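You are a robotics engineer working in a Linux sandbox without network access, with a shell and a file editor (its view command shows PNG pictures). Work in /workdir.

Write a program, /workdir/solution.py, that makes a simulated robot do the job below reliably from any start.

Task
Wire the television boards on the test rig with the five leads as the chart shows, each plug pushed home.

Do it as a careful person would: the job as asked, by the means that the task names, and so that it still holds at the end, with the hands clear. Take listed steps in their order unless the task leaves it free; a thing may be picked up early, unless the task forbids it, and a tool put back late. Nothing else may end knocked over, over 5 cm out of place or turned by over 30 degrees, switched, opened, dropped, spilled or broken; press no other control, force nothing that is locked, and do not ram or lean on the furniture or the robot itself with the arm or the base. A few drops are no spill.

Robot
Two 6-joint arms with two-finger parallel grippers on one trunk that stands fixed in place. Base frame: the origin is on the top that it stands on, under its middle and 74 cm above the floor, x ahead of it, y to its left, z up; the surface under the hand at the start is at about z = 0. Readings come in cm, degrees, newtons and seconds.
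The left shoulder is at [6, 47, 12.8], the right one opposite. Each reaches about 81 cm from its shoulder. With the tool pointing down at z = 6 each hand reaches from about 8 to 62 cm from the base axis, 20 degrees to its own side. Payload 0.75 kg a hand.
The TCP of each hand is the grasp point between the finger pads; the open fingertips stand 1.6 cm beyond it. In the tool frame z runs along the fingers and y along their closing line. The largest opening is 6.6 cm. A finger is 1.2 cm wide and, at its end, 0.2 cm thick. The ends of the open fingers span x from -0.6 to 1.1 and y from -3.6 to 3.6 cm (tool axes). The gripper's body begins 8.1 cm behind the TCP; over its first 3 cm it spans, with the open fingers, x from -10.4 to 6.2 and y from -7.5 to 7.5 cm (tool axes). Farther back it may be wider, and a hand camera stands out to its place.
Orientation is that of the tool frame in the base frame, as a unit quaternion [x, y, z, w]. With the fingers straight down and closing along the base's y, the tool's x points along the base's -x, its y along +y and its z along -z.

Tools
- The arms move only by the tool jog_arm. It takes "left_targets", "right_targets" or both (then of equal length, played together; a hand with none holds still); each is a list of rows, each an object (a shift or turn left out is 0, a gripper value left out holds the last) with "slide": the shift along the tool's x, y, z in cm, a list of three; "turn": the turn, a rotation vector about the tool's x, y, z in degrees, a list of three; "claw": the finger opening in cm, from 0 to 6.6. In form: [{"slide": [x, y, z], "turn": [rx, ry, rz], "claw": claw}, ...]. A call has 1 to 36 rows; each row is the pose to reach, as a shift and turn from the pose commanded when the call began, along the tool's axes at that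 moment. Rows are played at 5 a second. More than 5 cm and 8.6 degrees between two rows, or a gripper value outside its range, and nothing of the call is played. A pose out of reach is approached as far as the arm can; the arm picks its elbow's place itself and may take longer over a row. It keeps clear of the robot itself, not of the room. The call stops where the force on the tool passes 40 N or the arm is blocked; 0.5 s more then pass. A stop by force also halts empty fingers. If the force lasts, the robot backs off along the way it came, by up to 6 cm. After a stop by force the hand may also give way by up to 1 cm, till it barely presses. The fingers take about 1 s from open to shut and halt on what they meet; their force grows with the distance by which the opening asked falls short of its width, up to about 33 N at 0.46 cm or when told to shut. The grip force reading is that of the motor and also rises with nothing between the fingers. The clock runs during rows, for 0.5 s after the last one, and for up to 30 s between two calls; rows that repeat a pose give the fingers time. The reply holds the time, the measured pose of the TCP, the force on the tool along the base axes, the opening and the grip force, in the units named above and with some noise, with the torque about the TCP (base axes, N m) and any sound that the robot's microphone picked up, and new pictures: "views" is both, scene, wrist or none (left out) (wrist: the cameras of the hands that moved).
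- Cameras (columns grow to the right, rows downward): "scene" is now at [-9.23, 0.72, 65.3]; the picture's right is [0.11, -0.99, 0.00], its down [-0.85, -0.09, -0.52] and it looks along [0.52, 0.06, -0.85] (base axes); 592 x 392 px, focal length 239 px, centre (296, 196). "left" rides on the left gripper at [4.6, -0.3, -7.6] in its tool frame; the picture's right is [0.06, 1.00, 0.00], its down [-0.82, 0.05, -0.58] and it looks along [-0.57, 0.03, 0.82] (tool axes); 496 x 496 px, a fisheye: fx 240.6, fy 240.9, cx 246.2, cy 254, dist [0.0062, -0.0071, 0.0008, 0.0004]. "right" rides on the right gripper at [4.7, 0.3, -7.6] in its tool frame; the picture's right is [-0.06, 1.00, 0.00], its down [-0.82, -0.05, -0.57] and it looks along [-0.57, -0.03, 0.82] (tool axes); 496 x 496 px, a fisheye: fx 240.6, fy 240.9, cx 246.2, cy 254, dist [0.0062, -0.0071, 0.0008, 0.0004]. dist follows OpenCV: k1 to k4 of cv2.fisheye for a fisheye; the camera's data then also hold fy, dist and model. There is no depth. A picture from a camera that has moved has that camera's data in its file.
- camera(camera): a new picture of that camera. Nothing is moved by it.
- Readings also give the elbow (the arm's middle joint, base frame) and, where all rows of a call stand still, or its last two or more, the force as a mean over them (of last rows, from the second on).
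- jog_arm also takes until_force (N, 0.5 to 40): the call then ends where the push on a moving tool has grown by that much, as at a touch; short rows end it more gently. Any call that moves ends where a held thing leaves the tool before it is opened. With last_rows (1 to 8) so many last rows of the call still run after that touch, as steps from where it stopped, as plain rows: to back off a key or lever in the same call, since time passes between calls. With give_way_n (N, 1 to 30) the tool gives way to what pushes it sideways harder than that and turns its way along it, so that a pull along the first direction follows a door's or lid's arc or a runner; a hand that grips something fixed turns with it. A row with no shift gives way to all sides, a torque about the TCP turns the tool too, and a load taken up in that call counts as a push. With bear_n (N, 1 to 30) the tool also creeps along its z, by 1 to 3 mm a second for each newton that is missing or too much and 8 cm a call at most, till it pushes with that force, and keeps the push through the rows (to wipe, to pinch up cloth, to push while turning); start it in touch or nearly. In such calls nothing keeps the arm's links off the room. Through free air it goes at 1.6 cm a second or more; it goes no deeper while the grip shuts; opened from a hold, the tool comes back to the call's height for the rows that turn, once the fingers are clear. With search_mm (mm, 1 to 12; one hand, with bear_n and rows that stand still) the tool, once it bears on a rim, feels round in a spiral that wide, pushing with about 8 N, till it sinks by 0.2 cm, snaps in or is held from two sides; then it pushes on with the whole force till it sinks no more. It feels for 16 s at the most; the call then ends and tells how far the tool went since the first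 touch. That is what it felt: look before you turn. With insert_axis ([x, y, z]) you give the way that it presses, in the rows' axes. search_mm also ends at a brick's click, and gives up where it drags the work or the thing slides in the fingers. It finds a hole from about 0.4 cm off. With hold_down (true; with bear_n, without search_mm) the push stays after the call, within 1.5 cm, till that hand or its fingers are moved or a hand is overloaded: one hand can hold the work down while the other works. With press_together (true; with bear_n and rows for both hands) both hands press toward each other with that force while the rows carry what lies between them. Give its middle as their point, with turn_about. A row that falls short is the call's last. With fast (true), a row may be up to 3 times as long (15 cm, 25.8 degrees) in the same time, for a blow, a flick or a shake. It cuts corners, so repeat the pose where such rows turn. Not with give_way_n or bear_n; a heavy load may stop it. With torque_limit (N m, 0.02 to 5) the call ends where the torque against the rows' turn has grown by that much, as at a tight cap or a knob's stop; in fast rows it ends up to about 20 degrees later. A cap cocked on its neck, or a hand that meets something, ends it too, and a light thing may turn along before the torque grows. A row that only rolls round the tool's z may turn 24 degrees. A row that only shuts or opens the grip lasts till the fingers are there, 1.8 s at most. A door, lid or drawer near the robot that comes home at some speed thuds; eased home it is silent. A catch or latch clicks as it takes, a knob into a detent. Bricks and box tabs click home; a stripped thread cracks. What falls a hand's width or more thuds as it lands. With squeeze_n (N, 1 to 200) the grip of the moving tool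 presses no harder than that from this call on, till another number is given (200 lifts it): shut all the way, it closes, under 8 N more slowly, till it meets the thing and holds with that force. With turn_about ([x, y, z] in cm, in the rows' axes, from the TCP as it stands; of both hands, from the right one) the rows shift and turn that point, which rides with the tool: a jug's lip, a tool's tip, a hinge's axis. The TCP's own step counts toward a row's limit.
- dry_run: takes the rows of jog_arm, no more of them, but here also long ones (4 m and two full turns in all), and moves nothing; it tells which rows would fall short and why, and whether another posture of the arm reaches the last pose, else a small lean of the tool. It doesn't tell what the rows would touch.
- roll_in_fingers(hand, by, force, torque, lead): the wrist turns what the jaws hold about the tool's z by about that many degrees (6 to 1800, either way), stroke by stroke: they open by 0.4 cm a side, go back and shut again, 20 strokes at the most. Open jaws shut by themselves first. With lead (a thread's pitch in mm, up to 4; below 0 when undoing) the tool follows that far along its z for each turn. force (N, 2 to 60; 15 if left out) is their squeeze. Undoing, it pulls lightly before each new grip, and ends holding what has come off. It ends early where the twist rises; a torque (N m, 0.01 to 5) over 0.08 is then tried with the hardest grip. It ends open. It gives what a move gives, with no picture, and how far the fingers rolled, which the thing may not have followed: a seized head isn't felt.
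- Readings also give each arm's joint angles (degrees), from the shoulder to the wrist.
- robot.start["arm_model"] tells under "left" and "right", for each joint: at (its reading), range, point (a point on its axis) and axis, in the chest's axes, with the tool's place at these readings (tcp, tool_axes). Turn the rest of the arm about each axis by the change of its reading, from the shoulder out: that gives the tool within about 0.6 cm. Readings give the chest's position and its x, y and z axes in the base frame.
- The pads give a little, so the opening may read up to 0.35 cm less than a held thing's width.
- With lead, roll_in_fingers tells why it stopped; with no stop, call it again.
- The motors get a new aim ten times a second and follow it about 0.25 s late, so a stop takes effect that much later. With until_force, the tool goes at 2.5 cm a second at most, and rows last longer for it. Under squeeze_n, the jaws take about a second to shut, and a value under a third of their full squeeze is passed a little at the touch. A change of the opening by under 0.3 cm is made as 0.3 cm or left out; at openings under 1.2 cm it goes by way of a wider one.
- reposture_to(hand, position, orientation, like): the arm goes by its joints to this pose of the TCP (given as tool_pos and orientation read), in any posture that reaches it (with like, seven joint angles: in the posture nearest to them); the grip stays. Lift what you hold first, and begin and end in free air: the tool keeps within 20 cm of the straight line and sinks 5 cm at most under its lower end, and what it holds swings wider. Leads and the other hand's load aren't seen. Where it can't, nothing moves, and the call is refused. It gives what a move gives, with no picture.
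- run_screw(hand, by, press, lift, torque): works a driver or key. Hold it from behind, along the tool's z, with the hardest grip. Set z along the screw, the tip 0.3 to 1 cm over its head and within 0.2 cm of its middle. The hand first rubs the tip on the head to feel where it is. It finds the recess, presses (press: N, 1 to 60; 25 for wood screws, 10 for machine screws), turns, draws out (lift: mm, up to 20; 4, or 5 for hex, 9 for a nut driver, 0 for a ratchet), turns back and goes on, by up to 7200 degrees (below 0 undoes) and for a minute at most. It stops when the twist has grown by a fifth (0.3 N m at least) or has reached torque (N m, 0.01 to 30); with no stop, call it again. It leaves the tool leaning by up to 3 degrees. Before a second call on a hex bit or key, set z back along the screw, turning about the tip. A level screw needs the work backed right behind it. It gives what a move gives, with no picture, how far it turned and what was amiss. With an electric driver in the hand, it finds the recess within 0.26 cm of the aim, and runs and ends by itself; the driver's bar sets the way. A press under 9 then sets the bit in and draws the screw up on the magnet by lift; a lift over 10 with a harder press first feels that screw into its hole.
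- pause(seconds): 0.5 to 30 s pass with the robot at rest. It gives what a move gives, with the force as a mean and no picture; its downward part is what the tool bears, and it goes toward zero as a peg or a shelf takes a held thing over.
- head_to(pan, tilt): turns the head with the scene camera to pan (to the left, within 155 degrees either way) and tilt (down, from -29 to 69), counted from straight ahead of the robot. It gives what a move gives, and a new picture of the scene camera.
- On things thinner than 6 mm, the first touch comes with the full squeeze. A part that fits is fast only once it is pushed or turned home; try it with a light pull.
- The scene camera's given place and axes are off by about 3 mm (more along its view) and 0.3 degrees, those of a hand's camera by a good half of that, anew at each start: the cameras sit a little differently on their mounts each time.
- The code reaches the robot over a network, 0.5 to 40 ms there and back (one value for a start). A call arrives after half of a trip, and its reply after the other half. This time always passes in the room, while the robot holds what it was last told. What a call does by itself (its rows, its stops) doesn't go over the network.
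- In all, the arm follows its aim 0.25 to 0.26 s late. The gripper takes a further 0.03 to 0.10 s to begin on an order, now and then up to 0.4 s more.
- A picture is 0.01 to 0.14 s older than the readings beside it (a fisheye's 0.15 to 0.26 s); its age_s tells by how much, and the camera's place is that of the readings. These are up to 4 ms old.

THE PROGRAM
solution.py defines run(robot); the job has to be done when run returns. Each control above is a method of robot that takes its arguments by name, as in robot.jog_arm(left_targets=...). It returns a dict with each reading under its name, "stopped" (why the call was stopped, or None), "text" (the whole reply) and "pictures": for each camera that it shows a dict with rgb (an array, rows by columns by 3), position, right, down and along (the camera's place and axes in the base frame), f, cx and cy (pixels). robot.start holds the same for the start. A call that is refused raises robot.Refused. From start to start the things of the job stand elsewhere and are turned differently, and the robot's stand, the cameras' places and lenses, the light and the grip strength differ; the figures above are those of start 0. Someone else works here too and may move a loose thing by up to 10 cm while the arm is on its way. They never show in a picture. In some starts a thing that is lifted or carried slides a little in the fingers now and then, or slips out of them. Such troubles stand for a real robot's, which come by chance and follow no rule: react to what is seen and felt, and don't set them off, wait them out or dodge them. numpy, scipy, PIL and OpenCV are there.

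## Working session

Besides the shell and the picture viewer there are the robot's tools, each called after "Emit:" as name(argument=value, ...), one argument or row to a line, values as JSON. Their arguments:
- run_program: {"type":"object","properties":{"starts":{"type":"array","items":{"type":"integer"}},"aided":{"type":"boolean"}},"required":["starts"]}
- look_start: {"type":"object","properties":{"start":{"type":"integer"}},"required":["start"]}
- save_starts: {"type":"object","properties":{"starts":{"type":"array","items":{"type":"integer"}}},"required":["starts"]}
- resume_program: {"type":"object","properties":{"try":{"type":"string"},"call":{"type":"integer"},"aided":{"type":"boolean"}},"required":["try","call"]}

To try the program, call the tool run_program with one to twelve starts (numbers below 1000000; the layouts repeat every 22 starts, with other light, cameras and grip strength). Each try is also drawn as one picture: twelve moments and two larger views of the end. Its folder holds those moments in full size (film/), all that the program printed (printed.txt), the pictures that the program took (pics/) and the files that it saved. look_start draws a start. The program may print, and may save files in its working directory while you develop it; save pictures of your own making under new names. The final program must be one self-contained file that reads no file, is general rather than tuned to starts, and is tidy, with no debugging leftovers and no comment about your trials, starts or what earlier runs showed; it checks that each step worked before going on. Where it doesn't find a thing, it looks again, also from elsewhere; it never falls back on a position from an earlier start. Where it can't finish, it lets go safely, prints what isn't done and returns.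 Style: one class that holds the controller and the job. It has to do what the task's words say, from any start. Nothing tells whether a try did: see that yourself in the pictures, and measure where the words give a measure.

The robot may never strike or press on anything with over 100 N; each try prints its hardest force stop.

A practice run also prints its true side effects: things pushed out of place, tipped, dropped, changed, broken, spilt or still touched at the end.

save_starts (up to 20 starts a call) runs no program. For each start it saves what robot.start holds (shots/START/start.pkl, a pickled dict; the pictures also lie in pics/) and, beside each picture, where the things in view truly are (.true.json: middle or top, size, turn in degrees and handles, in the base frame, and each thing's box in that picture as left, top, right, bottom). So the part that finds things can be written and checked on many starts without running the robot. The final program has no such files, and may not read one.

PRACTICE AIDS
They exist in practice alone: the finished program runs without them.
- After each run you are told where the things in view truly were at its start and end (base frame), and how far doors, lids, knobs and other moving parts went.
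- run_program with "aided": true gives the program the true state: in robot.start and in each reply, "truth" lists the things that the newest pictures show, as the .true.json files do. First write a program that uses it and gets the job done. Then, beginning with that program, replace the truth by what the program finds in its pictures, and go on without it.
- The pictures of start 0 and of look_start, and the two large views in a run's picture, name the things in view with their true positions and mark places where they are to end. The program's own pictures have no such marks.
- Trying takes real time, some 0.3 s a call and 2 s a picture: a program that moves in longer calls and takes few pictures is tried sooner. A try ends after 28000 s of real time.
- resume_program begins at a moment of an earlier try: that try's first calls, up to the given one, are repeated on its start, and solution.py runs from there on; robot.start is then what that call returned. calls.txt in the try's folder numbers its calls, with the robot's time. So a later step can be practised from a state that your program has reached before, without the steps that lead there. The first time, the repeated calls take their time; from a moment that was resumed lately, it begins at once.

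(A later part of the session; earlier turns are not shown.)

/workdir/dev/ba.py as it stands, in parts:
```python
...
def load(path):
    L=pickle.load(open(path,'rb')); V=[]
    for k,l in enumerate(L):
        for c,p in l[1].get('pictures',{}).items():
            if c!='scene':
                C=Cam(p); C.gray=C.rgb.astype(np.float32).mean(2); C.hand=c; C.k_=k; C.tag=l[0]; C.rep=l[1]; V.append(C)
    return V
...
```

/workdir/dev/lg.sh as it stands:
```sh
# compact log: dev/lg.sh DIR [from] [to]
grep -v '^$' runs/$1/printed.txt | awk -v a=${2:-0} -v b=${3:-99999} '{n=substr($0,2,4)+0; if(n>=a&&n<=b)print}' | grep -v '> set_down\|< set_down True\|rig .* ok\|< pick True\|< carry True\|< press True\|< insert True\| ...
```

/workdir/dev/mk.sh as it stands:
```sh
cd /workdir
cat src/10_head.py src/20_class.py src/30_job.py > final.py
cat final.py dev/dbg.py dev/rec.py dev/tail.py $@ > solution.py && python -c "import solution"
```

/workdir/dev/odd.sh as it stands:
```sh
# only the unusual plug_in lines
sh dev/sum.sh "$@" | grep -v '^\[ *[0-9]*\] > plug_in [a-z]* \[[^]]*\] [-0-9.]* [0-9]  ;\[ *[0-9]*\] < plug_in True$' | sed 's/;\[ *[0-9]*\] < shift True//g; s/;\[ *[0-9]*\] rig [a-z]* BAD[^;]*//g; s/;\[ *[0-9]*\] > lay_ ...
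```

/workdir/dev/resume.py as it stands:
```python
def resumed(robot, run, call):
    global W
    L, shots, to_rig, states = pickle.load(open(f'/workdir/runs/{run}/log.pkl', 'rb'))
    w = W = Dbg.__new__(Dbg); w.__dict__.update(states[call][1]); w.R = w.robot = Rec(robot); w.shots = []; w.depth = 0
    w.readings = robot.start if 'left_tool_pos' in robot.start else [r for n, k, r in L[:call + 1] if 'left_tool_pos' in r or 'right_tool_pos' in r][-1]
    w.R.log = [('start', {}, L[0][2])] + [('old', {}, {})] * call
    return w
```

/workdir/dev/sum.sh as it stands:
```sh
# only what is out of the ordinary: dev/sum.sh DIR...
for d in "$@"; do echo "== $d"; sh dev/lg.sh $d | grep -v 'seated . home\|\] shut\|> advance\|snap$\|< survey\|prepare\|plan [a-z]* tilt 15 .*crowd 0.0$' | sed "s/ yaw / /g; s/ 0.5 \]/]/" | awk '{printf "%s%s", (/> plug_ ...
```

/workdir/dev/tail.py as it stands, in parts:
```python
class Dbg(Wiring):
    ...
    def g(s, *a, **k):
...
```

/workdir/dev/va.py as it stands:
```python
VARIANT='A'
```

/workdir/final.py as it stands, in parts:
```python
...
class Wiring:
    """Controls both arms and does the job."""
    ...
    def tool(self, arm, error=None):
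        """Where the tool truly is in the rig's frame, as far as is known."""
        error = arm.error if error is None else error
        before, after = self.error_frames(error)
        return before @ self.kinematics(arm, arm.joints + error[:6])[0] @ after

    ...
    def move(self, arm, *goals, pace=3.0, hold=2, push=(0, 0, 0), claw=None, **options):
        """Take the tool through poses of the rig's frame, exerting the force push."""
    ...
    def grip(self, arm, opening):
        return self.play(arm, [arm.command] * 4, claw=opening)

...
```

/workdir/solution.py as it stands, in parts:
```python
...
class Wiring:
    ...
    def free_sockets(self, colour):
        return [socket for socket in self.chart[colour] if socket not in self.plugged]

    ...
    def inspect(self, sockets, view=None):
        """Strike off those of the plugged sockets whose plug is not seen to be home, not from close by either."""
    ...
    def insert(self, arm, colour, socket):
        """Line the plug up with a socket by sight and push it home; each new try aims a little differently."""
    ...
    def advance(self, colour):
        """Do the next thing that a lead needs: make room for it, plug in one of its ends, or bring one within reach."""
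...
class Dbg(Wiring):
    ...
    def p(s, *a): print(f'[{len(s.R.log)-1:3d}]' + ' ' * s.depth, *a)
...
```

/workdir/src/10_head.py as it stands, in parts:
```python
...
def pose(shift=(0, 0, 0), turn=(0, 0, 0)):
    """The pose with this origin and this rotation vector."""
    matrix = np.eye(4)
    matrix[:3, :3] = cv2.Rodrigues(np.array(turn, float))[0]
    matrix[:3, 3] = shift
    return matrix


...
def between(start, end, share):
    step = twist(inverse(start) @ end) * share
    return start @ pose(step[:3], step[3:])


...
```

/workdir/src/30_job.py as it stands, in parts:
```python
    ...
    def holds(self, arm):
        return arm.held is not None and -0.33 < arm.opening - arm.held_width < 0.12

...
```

```bash
cd /workdir && W=900 sh dev/odd.sh 026_start198 026_start220 026_start242 026_start264 026_start286 | grep -v 'lay_aside green'
```

```text
== 026_start198

[ 73] > free_up blue [ -2.84 -19.05] -15.1  ;[ 73] > shift yellow [ -5.48 -20.92] -43.4 [ -8. -25.03 0.5 ] -40.0  ; lay_down right yellow [ -8. -25.03] -40.0  
[130] > plug_in yellow [ -5.01 -19.95] -46.4 5  ;[131] plan right tilt 5 slack 25.5 9.4 crowd 0.0  ;[133] again TILTED [ -5.03 -19.91 0.85] -47.6 roll 4.7 pitch -18.7  ;[137] again TILTED [ -5.01 -19.91 0.78] -47.6 roll 4.6 pitch -17.2  ;[158] < plug_in True
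[163] > plug_in yellow [-12.17 -27.47] -77.6 8  ;[195] < plug_in True  ;[205] PLUGGED {6: 'blue', 7: 'blue', 5: 'yellow', 8: 'yellow'}
== 026_start220

[ 71] > free_up blue [ -2.94 -18.96] -15.8  ;[ 71] > shift yellow [ -5.28 -20.51] -39.4 [ -8. -24.88 0.5 ] -39.4  ; lay_down right yellow [ -8. -24.88] -39.4  
[128] > plug_in yellow [ -4.98 -19.8] -45.3 5  ;[129] plan right tilt 25 slack 23.5 12.5 crowd 0.1  ;[131] again TILTED [ -5.04 -19.7 0.95] -46.6 roll 6.0 pitch -19.1  ;[134] again TILTED [ -5. -19.7 0.87] -47.6 roll 7.7 pitch -19.5  ;[144] held SLID 16 0.89 d [0.06 0. 0.03] [-0.07 -8.81 -0.07] toe [ 0.31 -0.01 -0.24] tilt 16 w 1.27  ;[162] < plug_in True
[167] > plug_in yellow [-11.91 -27.42] -76.9 8  ;[198] < plug_in True  ;[208] PLUGGED {6: 'blue', 7: 'blue', 5: 'yellow', 8: 'yellow'}
== 026_start242

[ 73] > free_up blue [ -2.99 -19.] -16.2  ;[ 73] > shift yellow [ -5.42 -20.56] -40.4 [ -8. -24.88 0.5 ] -40.0  ; lay_down right yellow [ -8. -24.88] -40.0  
[134] > plug_in yellow [ -4.95 -19.93] -45.8 5  ;[135] plan right tilt 5 slack 25.3 9.3 crowd 0.0  ;[137] again TILTED [ -4.99 -19.77 0.82] -47.6 roll 5.5 pitch -18.1  ;[140] again TILTED [ -4.96 -19.78 0.68] -47.1 roll 5.7 pitch -16.9  ;[162] < plug_in True
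[167] > plug_in yellow [-12.22 -27.44] -77.8 8  ;[196] < plug_in True  ;[206] PLUGGED {6: 'blue', 7: 'blue', 5: 'yellow', 8: 'yellow'}
== 026_start264

[ 72] > free_up blue [ -2.92 -19.02] -16.3  ;[ 72] > shift yellow [ -5.44 -20.78] -42.1 [ -8. -24.9 0.5] -40.0  ; lay_down right yellow [ -8. -24.9 0.5] -40.0  
[ 93] > plug_in blue [ -2.22 -20.59] -19.7 7  ;[109] held SLID 23 1.0 d [ 0.35 -0.02 -0.2 ] [-0.02 -2.43 -0.2 ] toe [0.03 0.01 0.15] tilt 12 w 1.58  ;[123] < plug_in True
[131] > plug_in yellow [ -4.91 -19.96] -46.8 5  ;[132] plan right tilt 5 slack 25.3 9.3 crowd 0.0  ;[134] again TILTED [ -4.99 -19.73 0.97] -49.5 roll 9.0 pitch -21.8  ;[137] again TILTED [ -4.95 -19.75 0.79] -49.0 roll 10.1 pitch -20.7  ;[140] move F [-1.81, -6.18, 15.26] miss [-0.06 -0.08 0.06]   ;[160] < plug_in True
[165] > plug_in yellow [-12.02 -27.4] -75.8 8  ;[182] held SLID 18 1.0 d [ 0.28 -0.02 -0.16] [ 0.05 -8.18 -0.47] toe [0.12 0.02 0.05] tilt 8 w 1.3  ;[197] < plug_in True  ;[207] PLUGGED {6: 'blue', 7: 'blue', 5: 'yellow', 8: 'yellow'}
== 026_start286

[ 65] > free_up blue [ -2.91 -19.02] -15.8  ;[ 65] > shift yellow [ -5.33 -20.54] -40.2 [ -8. -24.93 0.5 ] -40.0  ; lay_down right yellow [ -8. -24.93] -40.0  
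[123] > plug_in yellow [ -4.41 -19.2] -41.2 5  ;[124] plan right tilt 33 slack 22.7 13.5 crowd 0.0  ;[127] again TILTED [ -4.52 -19. 0.89] -42.2 roll 5.5 pitch -19.5  ;[131] again TILTED [ -4.46 -19.06 0.82] -42.3 roll 5.9 pitch -19.7  ;[156] < plug_in True
[161] > plug_in yellow [-11.83 -27.51] -75.7 8  ;[178] held SLID 18 1.0 d [ 0.18 -0.01 -0.08] [ 0.04 -7.06 -0.04] toe [ 0.12 0. -0.07] tilt 9 w 1.28  ;[194] < plug_in True  ;[204] PLUGGED {6: 'blue', 7: 'blue', 5: 'yellow', 8: 'yellow'}
```

```bash
cd /workdir && cat dev/resume.py; sed -n 195,203p runs/023_start220/calls.txt | cut -c1-120;  sed -n 362,368p runs/023_start220/calls.txt | cut -c1-120
```

```text
def resumed(robot, run, call):
    global W
    L, shots, to_rig, states = pickle.load(open(f'/workdir/runs/{run}/log.pkl', 'rb'))
    w = W = Dbg.__new__(Dbg); w.__dict__.update(states[call][1]); w.R = w.robot = Rec(robot); w.shots = []; w.depth = 0
    w.readings = robot.start if 'left_tool_pos' in robot.start else [r for n, k, r in L[:call + 1] if 'left_tool_pos' in r or 'right_tool_pos' in r][-1]
    w.R.log = [('start', {}, L[0][2])] + [('old', {}, {})] * call
    return w
195 262.9 s jog_arm
196 264.6 s jog_arm
197 264.6 s dry_run
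198 266.8 s jog_arm
199 266.8 s camera
200 267.9 s dry_run
201 270.1 s jog_arm
202 270.1 s camera
203 271.5 s dry_run
362 489.2 s jog_arm
363 490.5 s jog_arm
364 491.9 s jog_arm
365 493.6 s jog_arm
366 493.6 s dry_run
367 496.9 s jog_arm
368 497.0 s camera
```

```bash
cd /workdir && python - <<'E'
import pickle,sys
sys.path.insert(0,'.')
import solution
L,sh,tr,st=pickle.load(open('runs/023_start220/log.pkl','rb'))
print([(k,v[0]) for k,v in st.items() if v[0]=='advance'])
E
cat > dev/x7.py <<'E'
def run(robot):
    w = resumed(robot, RUN, CALL); w.tries = Counter(); w.loose = {}
    for a in w.arms.values(): a.held_width = 0
    try:
        for colour in ('blue', 'yellow'):
            while w.free_sockets(colour) and w.tries[colour] < 7:
                w.advance(colour)
        w.inspect(sorted(w.plugged)); w.p('PLUGGED', w.plugged)
    finally: print('\n' * 2000)
E
echo "RUN, CALL = '023_start220', 194" > dev/va.py; sh dev/mk.sh dev/resume.py dev/x7.py dev/va.py
```

```text
[(7, 'advance'), (30, 'advance'), (65, 'advance'), (100, 'advance'), (122, 'advance'), (137, 'advance'), (151, 'advance'), (165, 'advance'), (179, 'advance'), (194, 'advance'), (212, 'advance'), (230, 'advance'), (247, 'advance'), (264, 'advance'), (305, 'advance'), (319, 'advance'), (333, 'advance'), (348, 'advance')]
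```

Emit:
resume_program(
  try="023_start220",
  call=194,
  aided=true,
)

```text
start 220: the program ran to its end; ended at 452 s after 139 calls; force stops 0; side effects: none; picture: runs/027_start220/film.png
truly, at the start (base frame, cm): red lead middle [18.8, 29.3, 0.3]; red plug middle [24.3, 36.0, 0.5], turned -60.0 degrees; red plug middle [27.3, 31.1, 0.5], turned -58.0 degrees; black lead middle [19.0, 26.1, 0.5]; black plug middle [27.7, 24.6, 0.5], turned -120.0 degrees; black plug middle [25.0, 20.1, 0.5], turned -111.0 degrees; blue lead middle [18.9, -20.1, 0.4]; blue plug middle [24.4, -12.9, 0.5], turned -56.0 degrees; blue plug middle [27.3, -18.5, 0.5], turned -56.0 degrees; yellow lead middle [15.5, -27.6, 0.4]; yellow plug middle [26.4, -25.9, 0.5], turned -111.0 degrees; yellow plug middle [21.5, -35.8, 0.5], turned -110.0 degrees; green lead middle [13.5, 5.2, 0.2]; green plug middle [25.7, 10.7, 0.5], turned -108.0 degrees; green plug middle [20.1, -6.5, 0.5], turned -108.0 degrees; wiring chart middle [55.4, 9.3, 11.5], turned -89.0 degrees
truly, at the end (base frame, cm): red lead middle [18.8, 29.3, 0.3]; red plug middle [24.3, 36.0, 0.5], turned -60.0 degrees; red plug middle [27.3, 31.1, 0.5], turned -58.0 degrees; black lead middle [19.0, 26.1, 0.5]; black plug middle [27.7, 24.6, 0.5], turned -120.0 degrees; black plug middle [25.0, 20.1, 0.5], turned -111.0 degrees; blue lead middle [22.8, -10.9, 3.0]; blue plug middle [30.9, -8.1, 4.0], turned -90.0 degrees; blue plug middle [30.9, -14.4, 4.0], turned -90.0 degrees; yellow lead middle [22.5, -11.9, 3.0]; yellow plug middle [30.9, -3.0, 4.0], turned -89.0 degrees; yellow plug middle [30.9, -20.6, 4.0], turned -90.0 degrees; green lead middle [13.0, 7.4, 0.2]; green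 plug middle [25.7, 10.7, 0.5], turned -108.0 degrees; green plug middle [19.9, 2.0, 0.5], turned -74.0 degrees; wiring chart middle [55.4, 9.3, 11.5], turned -89.0 degrees
7 -0.27] at [-2.58 -5.69 10.28]
[328]  seated 5 home 40 0.87 [ 0.01 -0.05  0.01] yaw 1.9 roll 1.5 pitch -0.8
[328]  seated 6 home 34 0.92 [ 0.   -0.01  0.  ] yaw -0.1 roll 0.1 pitch -0.7
[328]  seated 7 home 33 0.94 [ 0.01 -0.04  0.01] yaw 0.4 roll 0.5 pitch -1.1
[333]  rig right ok 159 0.98 [-0.08 -0.04 -0.17] [-0.21  0.46  0.13] at [ -2.67 -23.49   9.76]
[333]  seated 8 home 36 0.84 [ 0.03 -0.    0.02] yaw 0.4 roll 0.2 pitch -2.6
[333] PLUGGED {6: 'blue', 7: 'blue', 5: 'yellow', 8: 'yellow'}
```

```bash
cd /workdir && W=400 sh dev/odd.sh 027_start220; grep -l 'slipped out\|carry FAILED' runs/*/printed.txt; echo; grep -c 'again NOTHING' runs/0[12]*/printed.txt | grep -v ':0'
```

```text
== 027_start220

[199] > free_up blue [ -2.09 -17.63] 0.1  ;[199] > shift yellow [ -3.37 -19.42] -33.4 [ -6. -24.63 0.5 ] -33.4  ;[210] move F [-2.21, -0.99, 12.52] miss [0.08 0.06 0.19]   ; lay_down right yellow [ -6. -24.63] -33.4  
[257] > plug_in yellow [ -4.88 -19.18] -47.0 5  ;[258] plan right tilt 33 slack 21.7 13.4 crowd 0.08  ;[261] again TILTED [ -5.01 -19.08 0.98] -49.7 roll 7.3 pitch -21.2  ;[264] again TILTED [ -4.92 -19.15 0.87] -50.0 roll 9.1 pitch -20.9  ;[273] held SLID 18 1.0 d [ 0.37 -0.02 -0.27] [ 0.01 -15.31 -0.37] toe [0.05 0.01 0.19] tilt 18 w 1.27  ;[287] < plug_in True
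[292] > plug_in yellow [-12.23 -26.95] -71.7 8  ;[308] held SLID 20 1.0 d [ 0.23 -0.02 -0.17] [-0.01 -6.95 -0.04] toe [0.19 0.01 0.11] tilt 8 w 1.27  ;[323] < plug_in True  ;[333] PLUGGED {6: 'blue', 7: 'blue', 5: 'yellow', 8: 'yellow'}
runs/010_start5/printed.txt
```

```bash
cd /workdir && grep -v '^$' runs/010_start5/printed.txt | grep -B8 -A8 'carry FAILED' | cut -c1-170 | head -60; grep -c 'held SLID' runs/0[12]*/printed.txt | grep -v ':0' | sed 's/runs.//; s/.printed.txt//' | tr '\n' ' '
```

```text
[159]     spot blue 1.25 39 0.85 [ -6.86 -14.91   0.4 ] yaw -9.1 roll -0.2 pitch -0.8
[161]     rig right ok 98 0.96 [-0.09  0.02 -0.01] [0.11 0.21 0.16] at [-6.66 -8.44  3.63]
[161]     spot blue 1.57 45 0.96 [-6.02 -8.38  0.49] yaw -8.3 roll -0.7 pitch -0.1
[166]     grip 0.0 1.59 32.9   at [-6.06 -8.46  1.96]
[167]     held ok 22 0.88 d [ 0.11 -0.02 -0.01] [-0.13 -0.35 -0.28] | [ 0.02 -0.02 -0.04] yaw -0.3 roll -0.1 pitch 0.2 w 1.59
[167]   < pick True
[167]   > carry right blue 6
[168]     move  F [0.4, 0.8, -2.4] miss [-0.15 -0.05 -0.15] stopped in row 5 (right hand): the held thing left the tool; the commanded pose is now the measured one 
[168]   < carry FAILED
[168]   > lay_down right blue
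[169]     grip 2.9 2.9 0.0   at [-7.41 -8.36  6.24]
[172]   > survey blue [6, 7]
[175]     rig right ok 199 1.0 [ 0.14 -0.09 -0.02] [-0.35  0.12 -0.29] at [-5.16 -8.51 12.8 ]
[175]     spot blue 1.59 49 1.0 [-6.32 -8.48  0.41] yaw -8.3 roll -0.9 pitch -0.1
[175]     spot blue 1.58 49 1.0 [ -6.89 -14.86   0.45] yaw -8.7 roll -4.9 pitch -0.7
[175]   < survey ['[-6.32 -8.48  0.41] yaw -8.3 roll -0.9 pitch -0.1', '[ -6.89 -14.86   0.45] yaw -8.7 roll -4.9 pitch -0.7']
[175]   > pick right blue [-6.32 -8.48  0.41] yaw -8.3 roll -0.9 pitch -0.1
015_start2:2 016_start16:2 017_start16:1 018_start111:1 018_start121:1 021_start132:1 022_start242:1 022_start264:1 026_start220:1 026_start264:2 026_start286:1 027_start220:2 
```

```bash
cd /workdir && cat > dev/x8.py <<'E'
# harness: let plugs fall at random moments
_go = Dbg.go
def _go2(s, arm, *g, **k):
    if not hasattr(s, 'rng'): s.rng = np.random.default_rng(int(s.R.log[0][2]['pictures']['scene']['rgb'].sum())); s.drops = 0
    top = s.stack[-1]
    if arm.held is not None and s.holds(arm) and s.drops < 6 and s.rng.random() < {'carry': 0.16, 'insert': 0.09}.get(top, 0):
        s.drops += 1
        _go(s, arm, between(s.tool(arm), g[0], s.rng.random()), within=1, pace=1.5)
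        s.p('DROP at', (s.tool(arm) @ arm.held)[:3, 3])
        Wiring.grip(s, arm, arm.held_width + 0.8); s.move(arm, s.tool(arm) @ pose((0, 0, -1.5))); Wiring.grip(s, arm, 0.0)
        arm.halted = True
        return False
    return _go(s, arm, *g, **k)
Dbg.go = _go2
E
sh dev/mk.sh dev/x8.py
```

```text
(no output)
```

Emit:
run_program(
  starts=[133,135,137,140,143,145],
  aided=true,
)

```text
start 133: the program ran to its end; ended at 843 s after 612 calls; force stops 0; side effects: none; picture: runs/028_start133/film.png
truly, at the start (base frame, cm): red lead middle [23.1, 44.5, 0.3]; red plug middle [31.8, 43.1, 0.5], turned -121.0 degrees; red plug middle [28.5, 37.5, 0.5], turned -121.0 degrees; black lead middle [28.8, 32.8, 0.3]; black plug middle [37.5, 30.7, 0.5], turned -127.0 degrees; black plug middle [33.6, 25.5, 0.5], turned -127.0 degrees; blue lead middle [29.7, -7.8, 0.3]; blue plug middle [38.3, -5.6, 0.5], turned -97.0 degrees; blue plug middle [37.5, -12.0, 0.5], turned -97.0 degrees; yellow lead middle [18.9, -23.9, 0.3]; yellow plug middle [27.1, -17.0, 0.5], turned -82.0 degrees; yellow plug middle [28.7, -28.4, 0.5], turned -82.0 degrees; green lead middle [27.2, 9.8, 0.2]; green plug middle [35.0, 20.7, 0.5], turned -78.0 degrees; green plug middle [38.7, 3.0, 0.5], turned -78.0 degrees; wiring chart middle [64.5, 12.0, 11.5], turned -90.0 degrees
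truly, at the end (base frame, cm): red lead middle [32.8, 29.9, 3.0]; red plug middle [40.9, 34.0, 4.0], turned -90.0 degrees; red plug middle [40.9, 25.7, 4.0], turned -90.0 degrees; black lead middle [32.8, 15.9, 3.1]; black plug middle [40.9, 19.8, 4.0], turned -90.0 degrees; black plug middle [40.9, 12.5, 4.0], turned -90.0 degrees; blue lead middle [32.8, -6.3, 2.8]; blue plug middle [40.9, -3.1, 4.0], turned -90.0 degrees; blue plug middle [40.9, -9.4, 4.0], turned -90.0 degrees; yellow lead middle [32.5, -6.8, 2.8]; yellow plug middle [40.9, 2.1, 3.9], turned -90.0 degrees; yellow plug middle [40.9, -15.6, 3.9], turned -90.0 degrees; green lead middle [33.3, -7.1, 2.4]; green plug middle [40.9, 7.3, 4.0], turned -89.0 degrees; green plug middle [40.9, -21.4, 4.0], turned -90.0 degrees; battery rest middle [11.9, -75.0, 0.6], turned -90.0 degrees
01 -0.05 -0.01] yaw 0.5 roll 1.0 pitch -0.3
[604]  rig right ok 189 0.96 [-0.03  0.   -0.03] [-0.02  0.05 -0.  ] at [ -2.36 -17.18  10.18]
[604]  seated 7 home 34 0.92 [-0.01 -0.04  0.02] yaw 0.8 roll 1.6 pitch -1.0
[604]  seated 8 home 28 0.85 [-0.05 -0.04 -0.03] yaw -2.0 roll -1.8 pitch 3.3
[609]  rig right ok 114 0.97 [-0.06 -0.01 -0.1 ] [-0.22  0.09  0.09] at [ -2.57 -29.4    9.9 ]
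[609]  seated 9 home 40 0.87 [ 0.01 -0.02  0.  ] yaw 2.0 roll 3.0 pitch -1.2
All five leads are plugged home.

start 135: the program ran to its end; ended at 883 s after 646 calls; force stops 0; side effects: none; picture: runs/028_start135/film.png
truly, at the start (base frame, cm): red lead middle [9.7, 26.6, 0.3]; red plug middle [18.3, 29.2, 0.5], turned -95.0 degrees; red plug middle [17.6, 22.6, 0.5], turned -95.0 degrees; black lead middle [19.2, 21.5, 0.3]; black plug middle [26.8, 26.1, 0.5], turned -80.0 degrees; black plug middle [27.9, 19.7, 0.5], turned -80.0 degrees; blue lead middle [13.7, -13.9, 0.3]; blue plug middle [21.0, -8.9, 0.5], turned -76.0 degrees; blue plug middle [22.4, -14.9, 0.5], turned -75.0 degrees; yellow lead middle [10.5, -22.9, 0.4]; yellow plug middle [20.3, -21.8, 0.5], turned -119.0 degrees; yellow plug middle [16.8, -32.3, 0.5], turned -120.0 degrees; green lead middle [14.2, 3.6, 0.2]; green plug middle [23.2, 13.4, 0.5], turned -85.0 degrees; green plug middle [24.8, -4.5, 0.5], turned -85.0 degrees; wiring chart middle [55.7, 0.9, 11.5], turned -90.0 degrees
truly, at the end (base frame, cm): red lead middle [22.9, 24.9, 2.7]; red plug middle [30.9, 29.0, 3.9], turned -90.0 degrees; red plug middle [30.9, 20.7, 4.0], turned -90.0 degrees; black lead middle [22.8, 11.2, 2.9]; black plug middle [31.0, 14.8, 4.0], turned -90.0 degrees; black plug middle [30.9, 7.5, 4.0], turned -90.0 degrees; blue lead middle [22.9, -11.3, 2.3]; blue plug middle [30.9, -8.1, 3.9], turned -90.0 degrees; blue plug middle [30.9, -14.4, 3.9], turned -90.0 degrees; yellow lead middle [22.6, -11.8, 2.5]; yellow plug middle [30.9, -2.9, 3.9], turned -90.0 degrees; yellow plug middle [30.9, -20.6, 3.9], turned -90.0 degrees; green lead middle [23.1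, -12.1, 3.0]; green plug middle [30.9, 2.3, 4.0], turned -90.0 degrees; green plug middle [30.9, -26.4, 4.0], turned -90.0 degrees
-0.01 -0.03 -0.02] yaw 0.5 roll 0.4 pitch 0.3
[638]  rig right ok 160 0.96 [-0.03 -0.04 -0.1 ] [-0.26  0.18  0.19] at [ -2.47 -16.74  10.22]
[638]  seated 7 home 36 0.97 [-0.04 -0.04  0.01] yaw 0.7 roll 0.7 pitch 0.8
[638]  seated 8 home 32 0.97 [-0.01 -0.04 -0.02] yaw -1.2 roll 0.4 pitch 0.9
[643]  rig right ok 105 0.96 [-0.04 -0.07 -0.14] [-0.41  0.28  0.01] at [ -2.55 -29.07  10.1 ]
[643]  seated 9 home 42 0.91 [-0.01 -0.01  0.  ] yaw 1.4 roll 2.5 pitch -0.6
All five leads are plugged home.

start 137: the program ran to its end; ended at 816 s after 595 calls; force stops 0; side effects: none; picture: runs/028_start137/film.png
truly, at the start (base frame, cm): red lead middle [24.6, 41.8, 0.3]; red plug middle [33.0, 39.2, 0.5], turned -129.0 degrees; red plug middle [28.9, 34.1, 0.5], turned -129.0 degrees; black lead middle [11.2, 16.9, 0.3]; black plug middle [18.3, 22.3, 0.5], turned -74.0 degrees; black plug middle [20.1, 16.0, 0.5], turned -74.0 degrees; blue lead middle [17.4, -10.7, 0.3]; blue plug middle [26.0, -8.7, 0.5], turned -98.0 degrees; blue plug middle [25.1, -15.2, 0.5], turned -98.0 degrees; yellow lead middle [5.1, -22.0, 0.3]; yellow plug middle [15.4, -19.2, 0.5], turned -107.0 degrees; yellow plug middle [12.0, -30.2, 0.5], turned -107.0 degrees; green lead middle [18.1, 5.8, 0.2]; green plug middle [28.2, 15.3, 0.5], turned -91.0 degrees; green plug middle [27.8, -2.7, 0.5], turned -91.0 degrees; wiring chart middle [53.9, -1.7, 11.5], turned -90.0 degrees
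truly, at the end (base frame, cm): red lead middle [22.8, 24.9, 3.1]; red plug middle [30.9, 29.0, 4.0], turned -90.0 degrees; red plug middle [31.0, 20.7, 4.0], turned -90.0 degrees; black lead middle [22.8, 11.2, 3.3]; black plug middle [30.9, 14.8, 4.0], turned -90.0 degrees; black plug middle [30.9, 7.5, 4.0], turned -90.0 degrees; blue lead middle [22.9, -11.3, 2.4]; blue plug middle [30.9, -8.1, 4.0], turned -90.0 degrees; blue plug middle [30.9, -14.4, 4.0], turned -90.0 degrees; yellow lead middle [22.6, -11.8, 2.6]; yellow plug middle [30.9, -2.9, 4.0], turned -89.0 degrees; yellow plug middle [30.9, -20.6, 4.0], turned -90.0 degrees; green lead middle [23.1, -12.3, 3.0]; green plug middle [31.0, 2.3, 4.0], turned -90.0 degrees; green plug middle [30.9, -26.4, 4.0], turned -90.0 degrees
me 39 0.85 [-0.01 -0.04  0.02] yaw 1.4 roll 0.6 pitch -1.6
[587]  seated 6 home 43 0.86 [ 0.03 -0.05 -0.02] yaw -1.0 roll -2.3 pitch -0.7
[587]  seated 7 home 33 0.94 [-0.01 -0.02  0.  ] yaw 0.5 roll -0.1 pitch -0.3
[592]  rig right ok 132 0.97 [-0.06 -0.07 -0.13] [-0.25  0.04 -0.03] at [ -2.71 -23.33   9.89]
[592]  seated 8 home 39 0.85 [ 0.   -0.02  0.02] yaw 1.2 roll 1.8 pitch -1.0
[592]  seated 9 home 23 0.7 [ 0.01 -0.04 -0.01] yaw -2.5 roll -0.1 pitch -1.1
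All five leads are plugged home.

start 140: the program ran to its end; ended at 757 s after 568 calls; force stops 0; side effects: none; picture: runs/028_start140/film.png
truly, at the start (base frame, cm): red lead middle [28.1, 43.4, 0.3]; red plug middle [36.6, 41.2, 0.5], turned -125.0 degrees; red plug middle [32.9, 35.9, 0.5], turned -125.0 degrees; black lead middle [29.9, 19.0, 0.3]; black plug middle [38.1, 20.3, 0.5], turned -95.0 degrees; black plug middle [37.5, 13.9, 0.5], turned -95.0 degrees; blue lead middle [26.9, -7.2, 0.3]; blue plug middle [36.1, -7.6, 0.5], turned -121.0 degrees; blue plug middle [32.7, -13.2, 0.5], turned -121.0 degrees; yellow lead middle [20.8, -22.2, 0.3]; yellow plug middle [31.2, -19.8, 0.5], turned -110.0 degrees; yellow plug middle [27.4, -30.6, 0.5], turned -110.0 degrees; green lead middle [21.7, 6.1, 0.2]; green plug middle [32.0, 14.7, 0.5], turned -92.0 degrees; green plug middle [31.3, -3.3, 0.5], turned -92.0 degrees; wiring chart middle [65.6, -2.0, 11.5], turned -89.0 degrees
truly, at the end (base frame, cm): red lead middle [32.9, 24.9, 2.8]; red plug middle [40.9, 29.0, 3.9], turned -90.0 degrees; red plug middle [41.0, 20.7, 4.0], turned -90.0 degrees; black lead middle [32.9, 12.3, 3.1]; black plug middle [40.9, 14.8, 4.0], turned -90.0 degrees; black plug middle [40.9, 7.5, 4.0], turned -90.0 degrees; blue lead middle [33.4, -13.3, 2.7]; blue plug middle [40.9, -8.1, 4.0], turned -90.0 degrees; blue plug middle [40.9, -14.4, 3.9], turned -90.0 degrees; yellow lead middle [32.6, -12.4, 2.4]; yellow plug middle [40.9, -3.0, 4.0], turned -90.0 degrees; green lead middle [33.0, -12.0, 2.9]; green plug middle [40.9, 2.3, 3.9], turned -90.0 degrees
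 0.05 -0.05  0.  ] yaw 1.7 roll 0.3 pitch -0.1
[560]  rig right ok 153 0.96 [-0.02 -0.03 -0.11] [-0.1   0.02  0.08] at [ -2.37 -17.32  10.22]
[560]  seated 7 home 45 0.9 [-0.01 -0.04  0.01] yaw 1.8 roll 2.7 pitch 0.3
[560]  seated 8 home 37 0.8 [-0.02 -0.04 -0.  ] yaw -2.6 roll -2.0 pitch 0.1
[565]  rig right ok 103 0.96 [ 0.03 -0.03 -0.09] [-0.21  0.22  0.04] at [ -2.54 -29.21  10.04]
[565]  seated 9 home 33 1.0 [ 0.02  0.03 -0.  ] yaw -0.9 roll 0.7 pitch -1.7
All five leads are plugged home.

start 143: the program ran to its end; ended at 825 s after 607 calls; force stops 0; side effects: none; picture: runs/028_start143/film.png
truly, at the start (base frame, cm): red lead middle [11.3, 23.6, 0.3]; red plug middle [19.2, 27.8, 0.5], turned -82.0 degrees; red plug middle [19.7, 21.7, 0.5], turned -80.0 degrees; black lead middle [16.5, 16.0, 0.3]; black plug middle [24.7, 17.4, 0.5], turned -108.0 degrees; black plug middle [24.1, 10.4, 0.5], turned -108.0 degrees; blue lead middle [18.2, -13.2, 0.3]; blue plug middle [26.5, -10.0, 0.5], turned -90.0 degrees; blue plug middle [26.4, -16.5, 0.5], turned -90.0 degrees; yellow lead middle [14.9, -26.5, 0.3]; yellow plug middle [24.8, -22.5, 0.5], turned -100.0 degrees; yellow plug middle [22.8, -33.8, 0.5], turned -100.0 degrees; green lead middle [15.8, -3.3, 0.3]; green plug middle [26.5, 4.7, 0.5], turned -95.0 degrees; green plug middle [24.8, -13.2, 0.5], turned -95.0 degrees; wiring chart middle [54.9, 10.7, 11.5], turned -92.0 degrees
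truly, at the end (base frame, cm): red lead middle [22.9, 24.9, 3.0]; red plug middle [31.0, 29.0, 4.0], turned -90.0 degrees; red plug middle [31.0, 20.7, 4.0], turned -90.0 degrees; black lead middle [22.8, 11.2, 3.2]; black plug middle [30.9, 14.8, 4.0], turned -90.0 degrees; black plug middle [30.9, 7.5, 4.0], turned -90.0 degrees; blue lead middle [23.1, -11.5, 1.9]; blue plug middle [30.9, -8.1, 4.0], turned -90.0 degrees; blue plug middle [30.9, -14.4, 3.9], turned -90.0 degrees; yellow lead middle [22.7, -11.8, 2.3]; yellow plug middle [30.9, -2.9, 4.0], turned -90.0 degrees; yellow plug middle [30.9, -20.6, 4.0], turned -90.0 degrees; green lead middle [23.2, -12.1, 2.8]; green plug middle [30.9, 2.3, 4.0], turned -90.0 degrees; green plug middle [30.9, -26.4, 4.0], turned -90.0 degrees; wiring chart middle [54.9, 10.7, 11.5], turned -92.0 degrees
.01 -0.04  0.  ] yaw 0.7 roll 0.5 pitch -1.2
[599]  rig right ok 144 0.97 [-0.06 -0.04 -0.1 ] [-0.11  0.09  0.09] at [ -2.49 -17.38  10.07]
[599]  seated 7 home 43 0.86 [-0.05 -0.04  0.  ] yaw 1.9 roll 2.0 pitch 0.4
[599]  seated 8 home 26 0.79 [ 0.03 -0.07 -0.02] yaw -1.2 roll 0.1 pitch -0.9
[604]  rig right ok 100 0.97 [-0.04 -0.03 -0.14] [-0.27  0.15 -0.05] at [ -2.33 -29.17   9.99]
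[604]  seated 9 home 40 0.87 [ 0.01 -0.02  0.01] yaw 1.2 roll 2.9 pitch -2.0
All five leads are plugged home.

start 145: the program ran to its end; ended at 681 s after 497 calls; force stops 0; side effects: none; picture: runs/028_start145/film.png
truly, at the start (base frame, cm): red lead middle [23.7, 46.4, 0.3]; red plug middle [32.4, 44.9, 0.5], turned -121.0 degrees; red plug middle [29.0, 39.4, 0.5], turned -121.0 degrees; black lead middle [11.0, 24.8, 0.3]; black plug middle [18.8, 29.0, 0.5], turned -83.0 degrees; black plug middle [19.6, 22.6, 0.5], turned -83.0 degrees; blue lead middle [16.3, -7.4, 0.3]; blue plug middle [25.2, -7.8, 0.5], turned -114.0 degrees; blue plug middle [22.5, -13.7, 0.5], turned -114.0 degrees; yellow lead middle [13.1, -27.2, 0.3]; yellow plug middle [19.4, -18.5, 0.5], turned -69.0 degrees; yellow plug middle [23.6, -29.2, 0.5], turned -69.0 degrees; green lead middle [13.6, 8.7, 0.2]; green plug middle [24.0, 17.1, 0.5], turned -93.0 degrees; green plug middle [22.9, -0.9, 0.5], turned -93.0 degrees; wiring chart middle [55.0, 5.0, 11.5], turned -87.0 degrees
truly, at the end (base frame, cm): red lead middle [22.8, 29.8, 2.9]; red plug middle [30.9, 34.0, 3.9], turned -89.0 degrees; red plug middle [30.9, 25.7, 4.0], turned -90.0 degrees; black lead middle [22.8, 16.2, 3.0]; black plug middle [30.9, 19.8, 4.0], turned -90.0 degrees; black plug middle [30.9, 12.5, 4.0], turned -90.0 degrees; blue lead middle [22.9, -6.2, 2.4]; blue plug middle [31.0, -3.1, 4.0], turned -90.0 degrees; blue plug middle [30.9, -9.4, 3.9], turned -90.0 degrees; yellow lead middle [22.6, -6.8, 2.6]; yellow plug middle [30.9, 2.1, 4.0], turned -90.0 degrees; yellow plug middle [30.9, -15.6, 4.0], turned -90.0 degrees; green lead middle [23.1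, -7.1, 3.1]; green plug middle [30.9, 7.3, 4.0], turned -90.0 degrees; green plug middle [30.9, -21.4, 4.0], turned -90.0 degrees
 0.02 -0.05 -0.  ] yaw 0.7 roll 0.5 pitch -0.8
[489]  rig right ok 140 0.97 [-0.04 -0.02 -0.04] [-0.05 -0.12  0.07] at [ -2.75 -17.17   9.92]
[489]  seated 7 home 37 1.0 [-0.04 -0.03 -0.03] yaw 0.5 roll 0.6 pitch 1.8
[489]  seated 8 home 25 0.76 [ 0.02 -0.06 -0.02] yaw -1.3 roll -0.6 pitch -0.5
[494]  rig right ok 96 1.0 [-0.03 -0.04 -0.09] [-0.16  0.07 -0.02] at [ -2.51 -29.15   9.86]
[494]  seated 9 home 33 1.0 [ 0.02 -0.01 -0.01] yaw -0.3 roll 1.3 pitch -0.5
All five leads are plugged home.
```

```bash
cd /workdir && for s in 133 135 137 140 143 145; do echo "== $s drops $(grep -c DROP runs/028_start$s/printed.txt)"; sh dev/lg.sh 028_start$s | grep 'pick FAILED\|free_up\|set_down False\|survey \[\]\|NOT HOME\|press FAILED\|NO PLAN\|NOTHING\|held BAD\|crowd 0.[2-9]\|crowd [1-9]\|stopped' | cut -c1-130; done
```

```text
== 133 drops 6
[330] < press FAILED
== 135 drops 6
[308] < press FAILED
[422] move [25. 0. -3.73] F [-21.44, -1.27, -0.43] tip [ 0.82 -0. -0.08] stopped in row 3 (left hand): the arm was blocked; the co
== 137 drops 6
[235] < press FAILED
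== 140 drops 6
[312] move [21. 0. -1.59] F [-19.06, 0.19, -1.76] tip [ 0.42 0.01 -0.03] stopped in row 4 (left hand): the arm was blocked; the co
[313] < press FAILED
== 143 drops 6
== 145 drops 2
[ 17] again NOTHING
[ 17] < pick FAILED
[ 17] > free_up green [-9.08 -5.54 0.5 ] yaw -3.6
```

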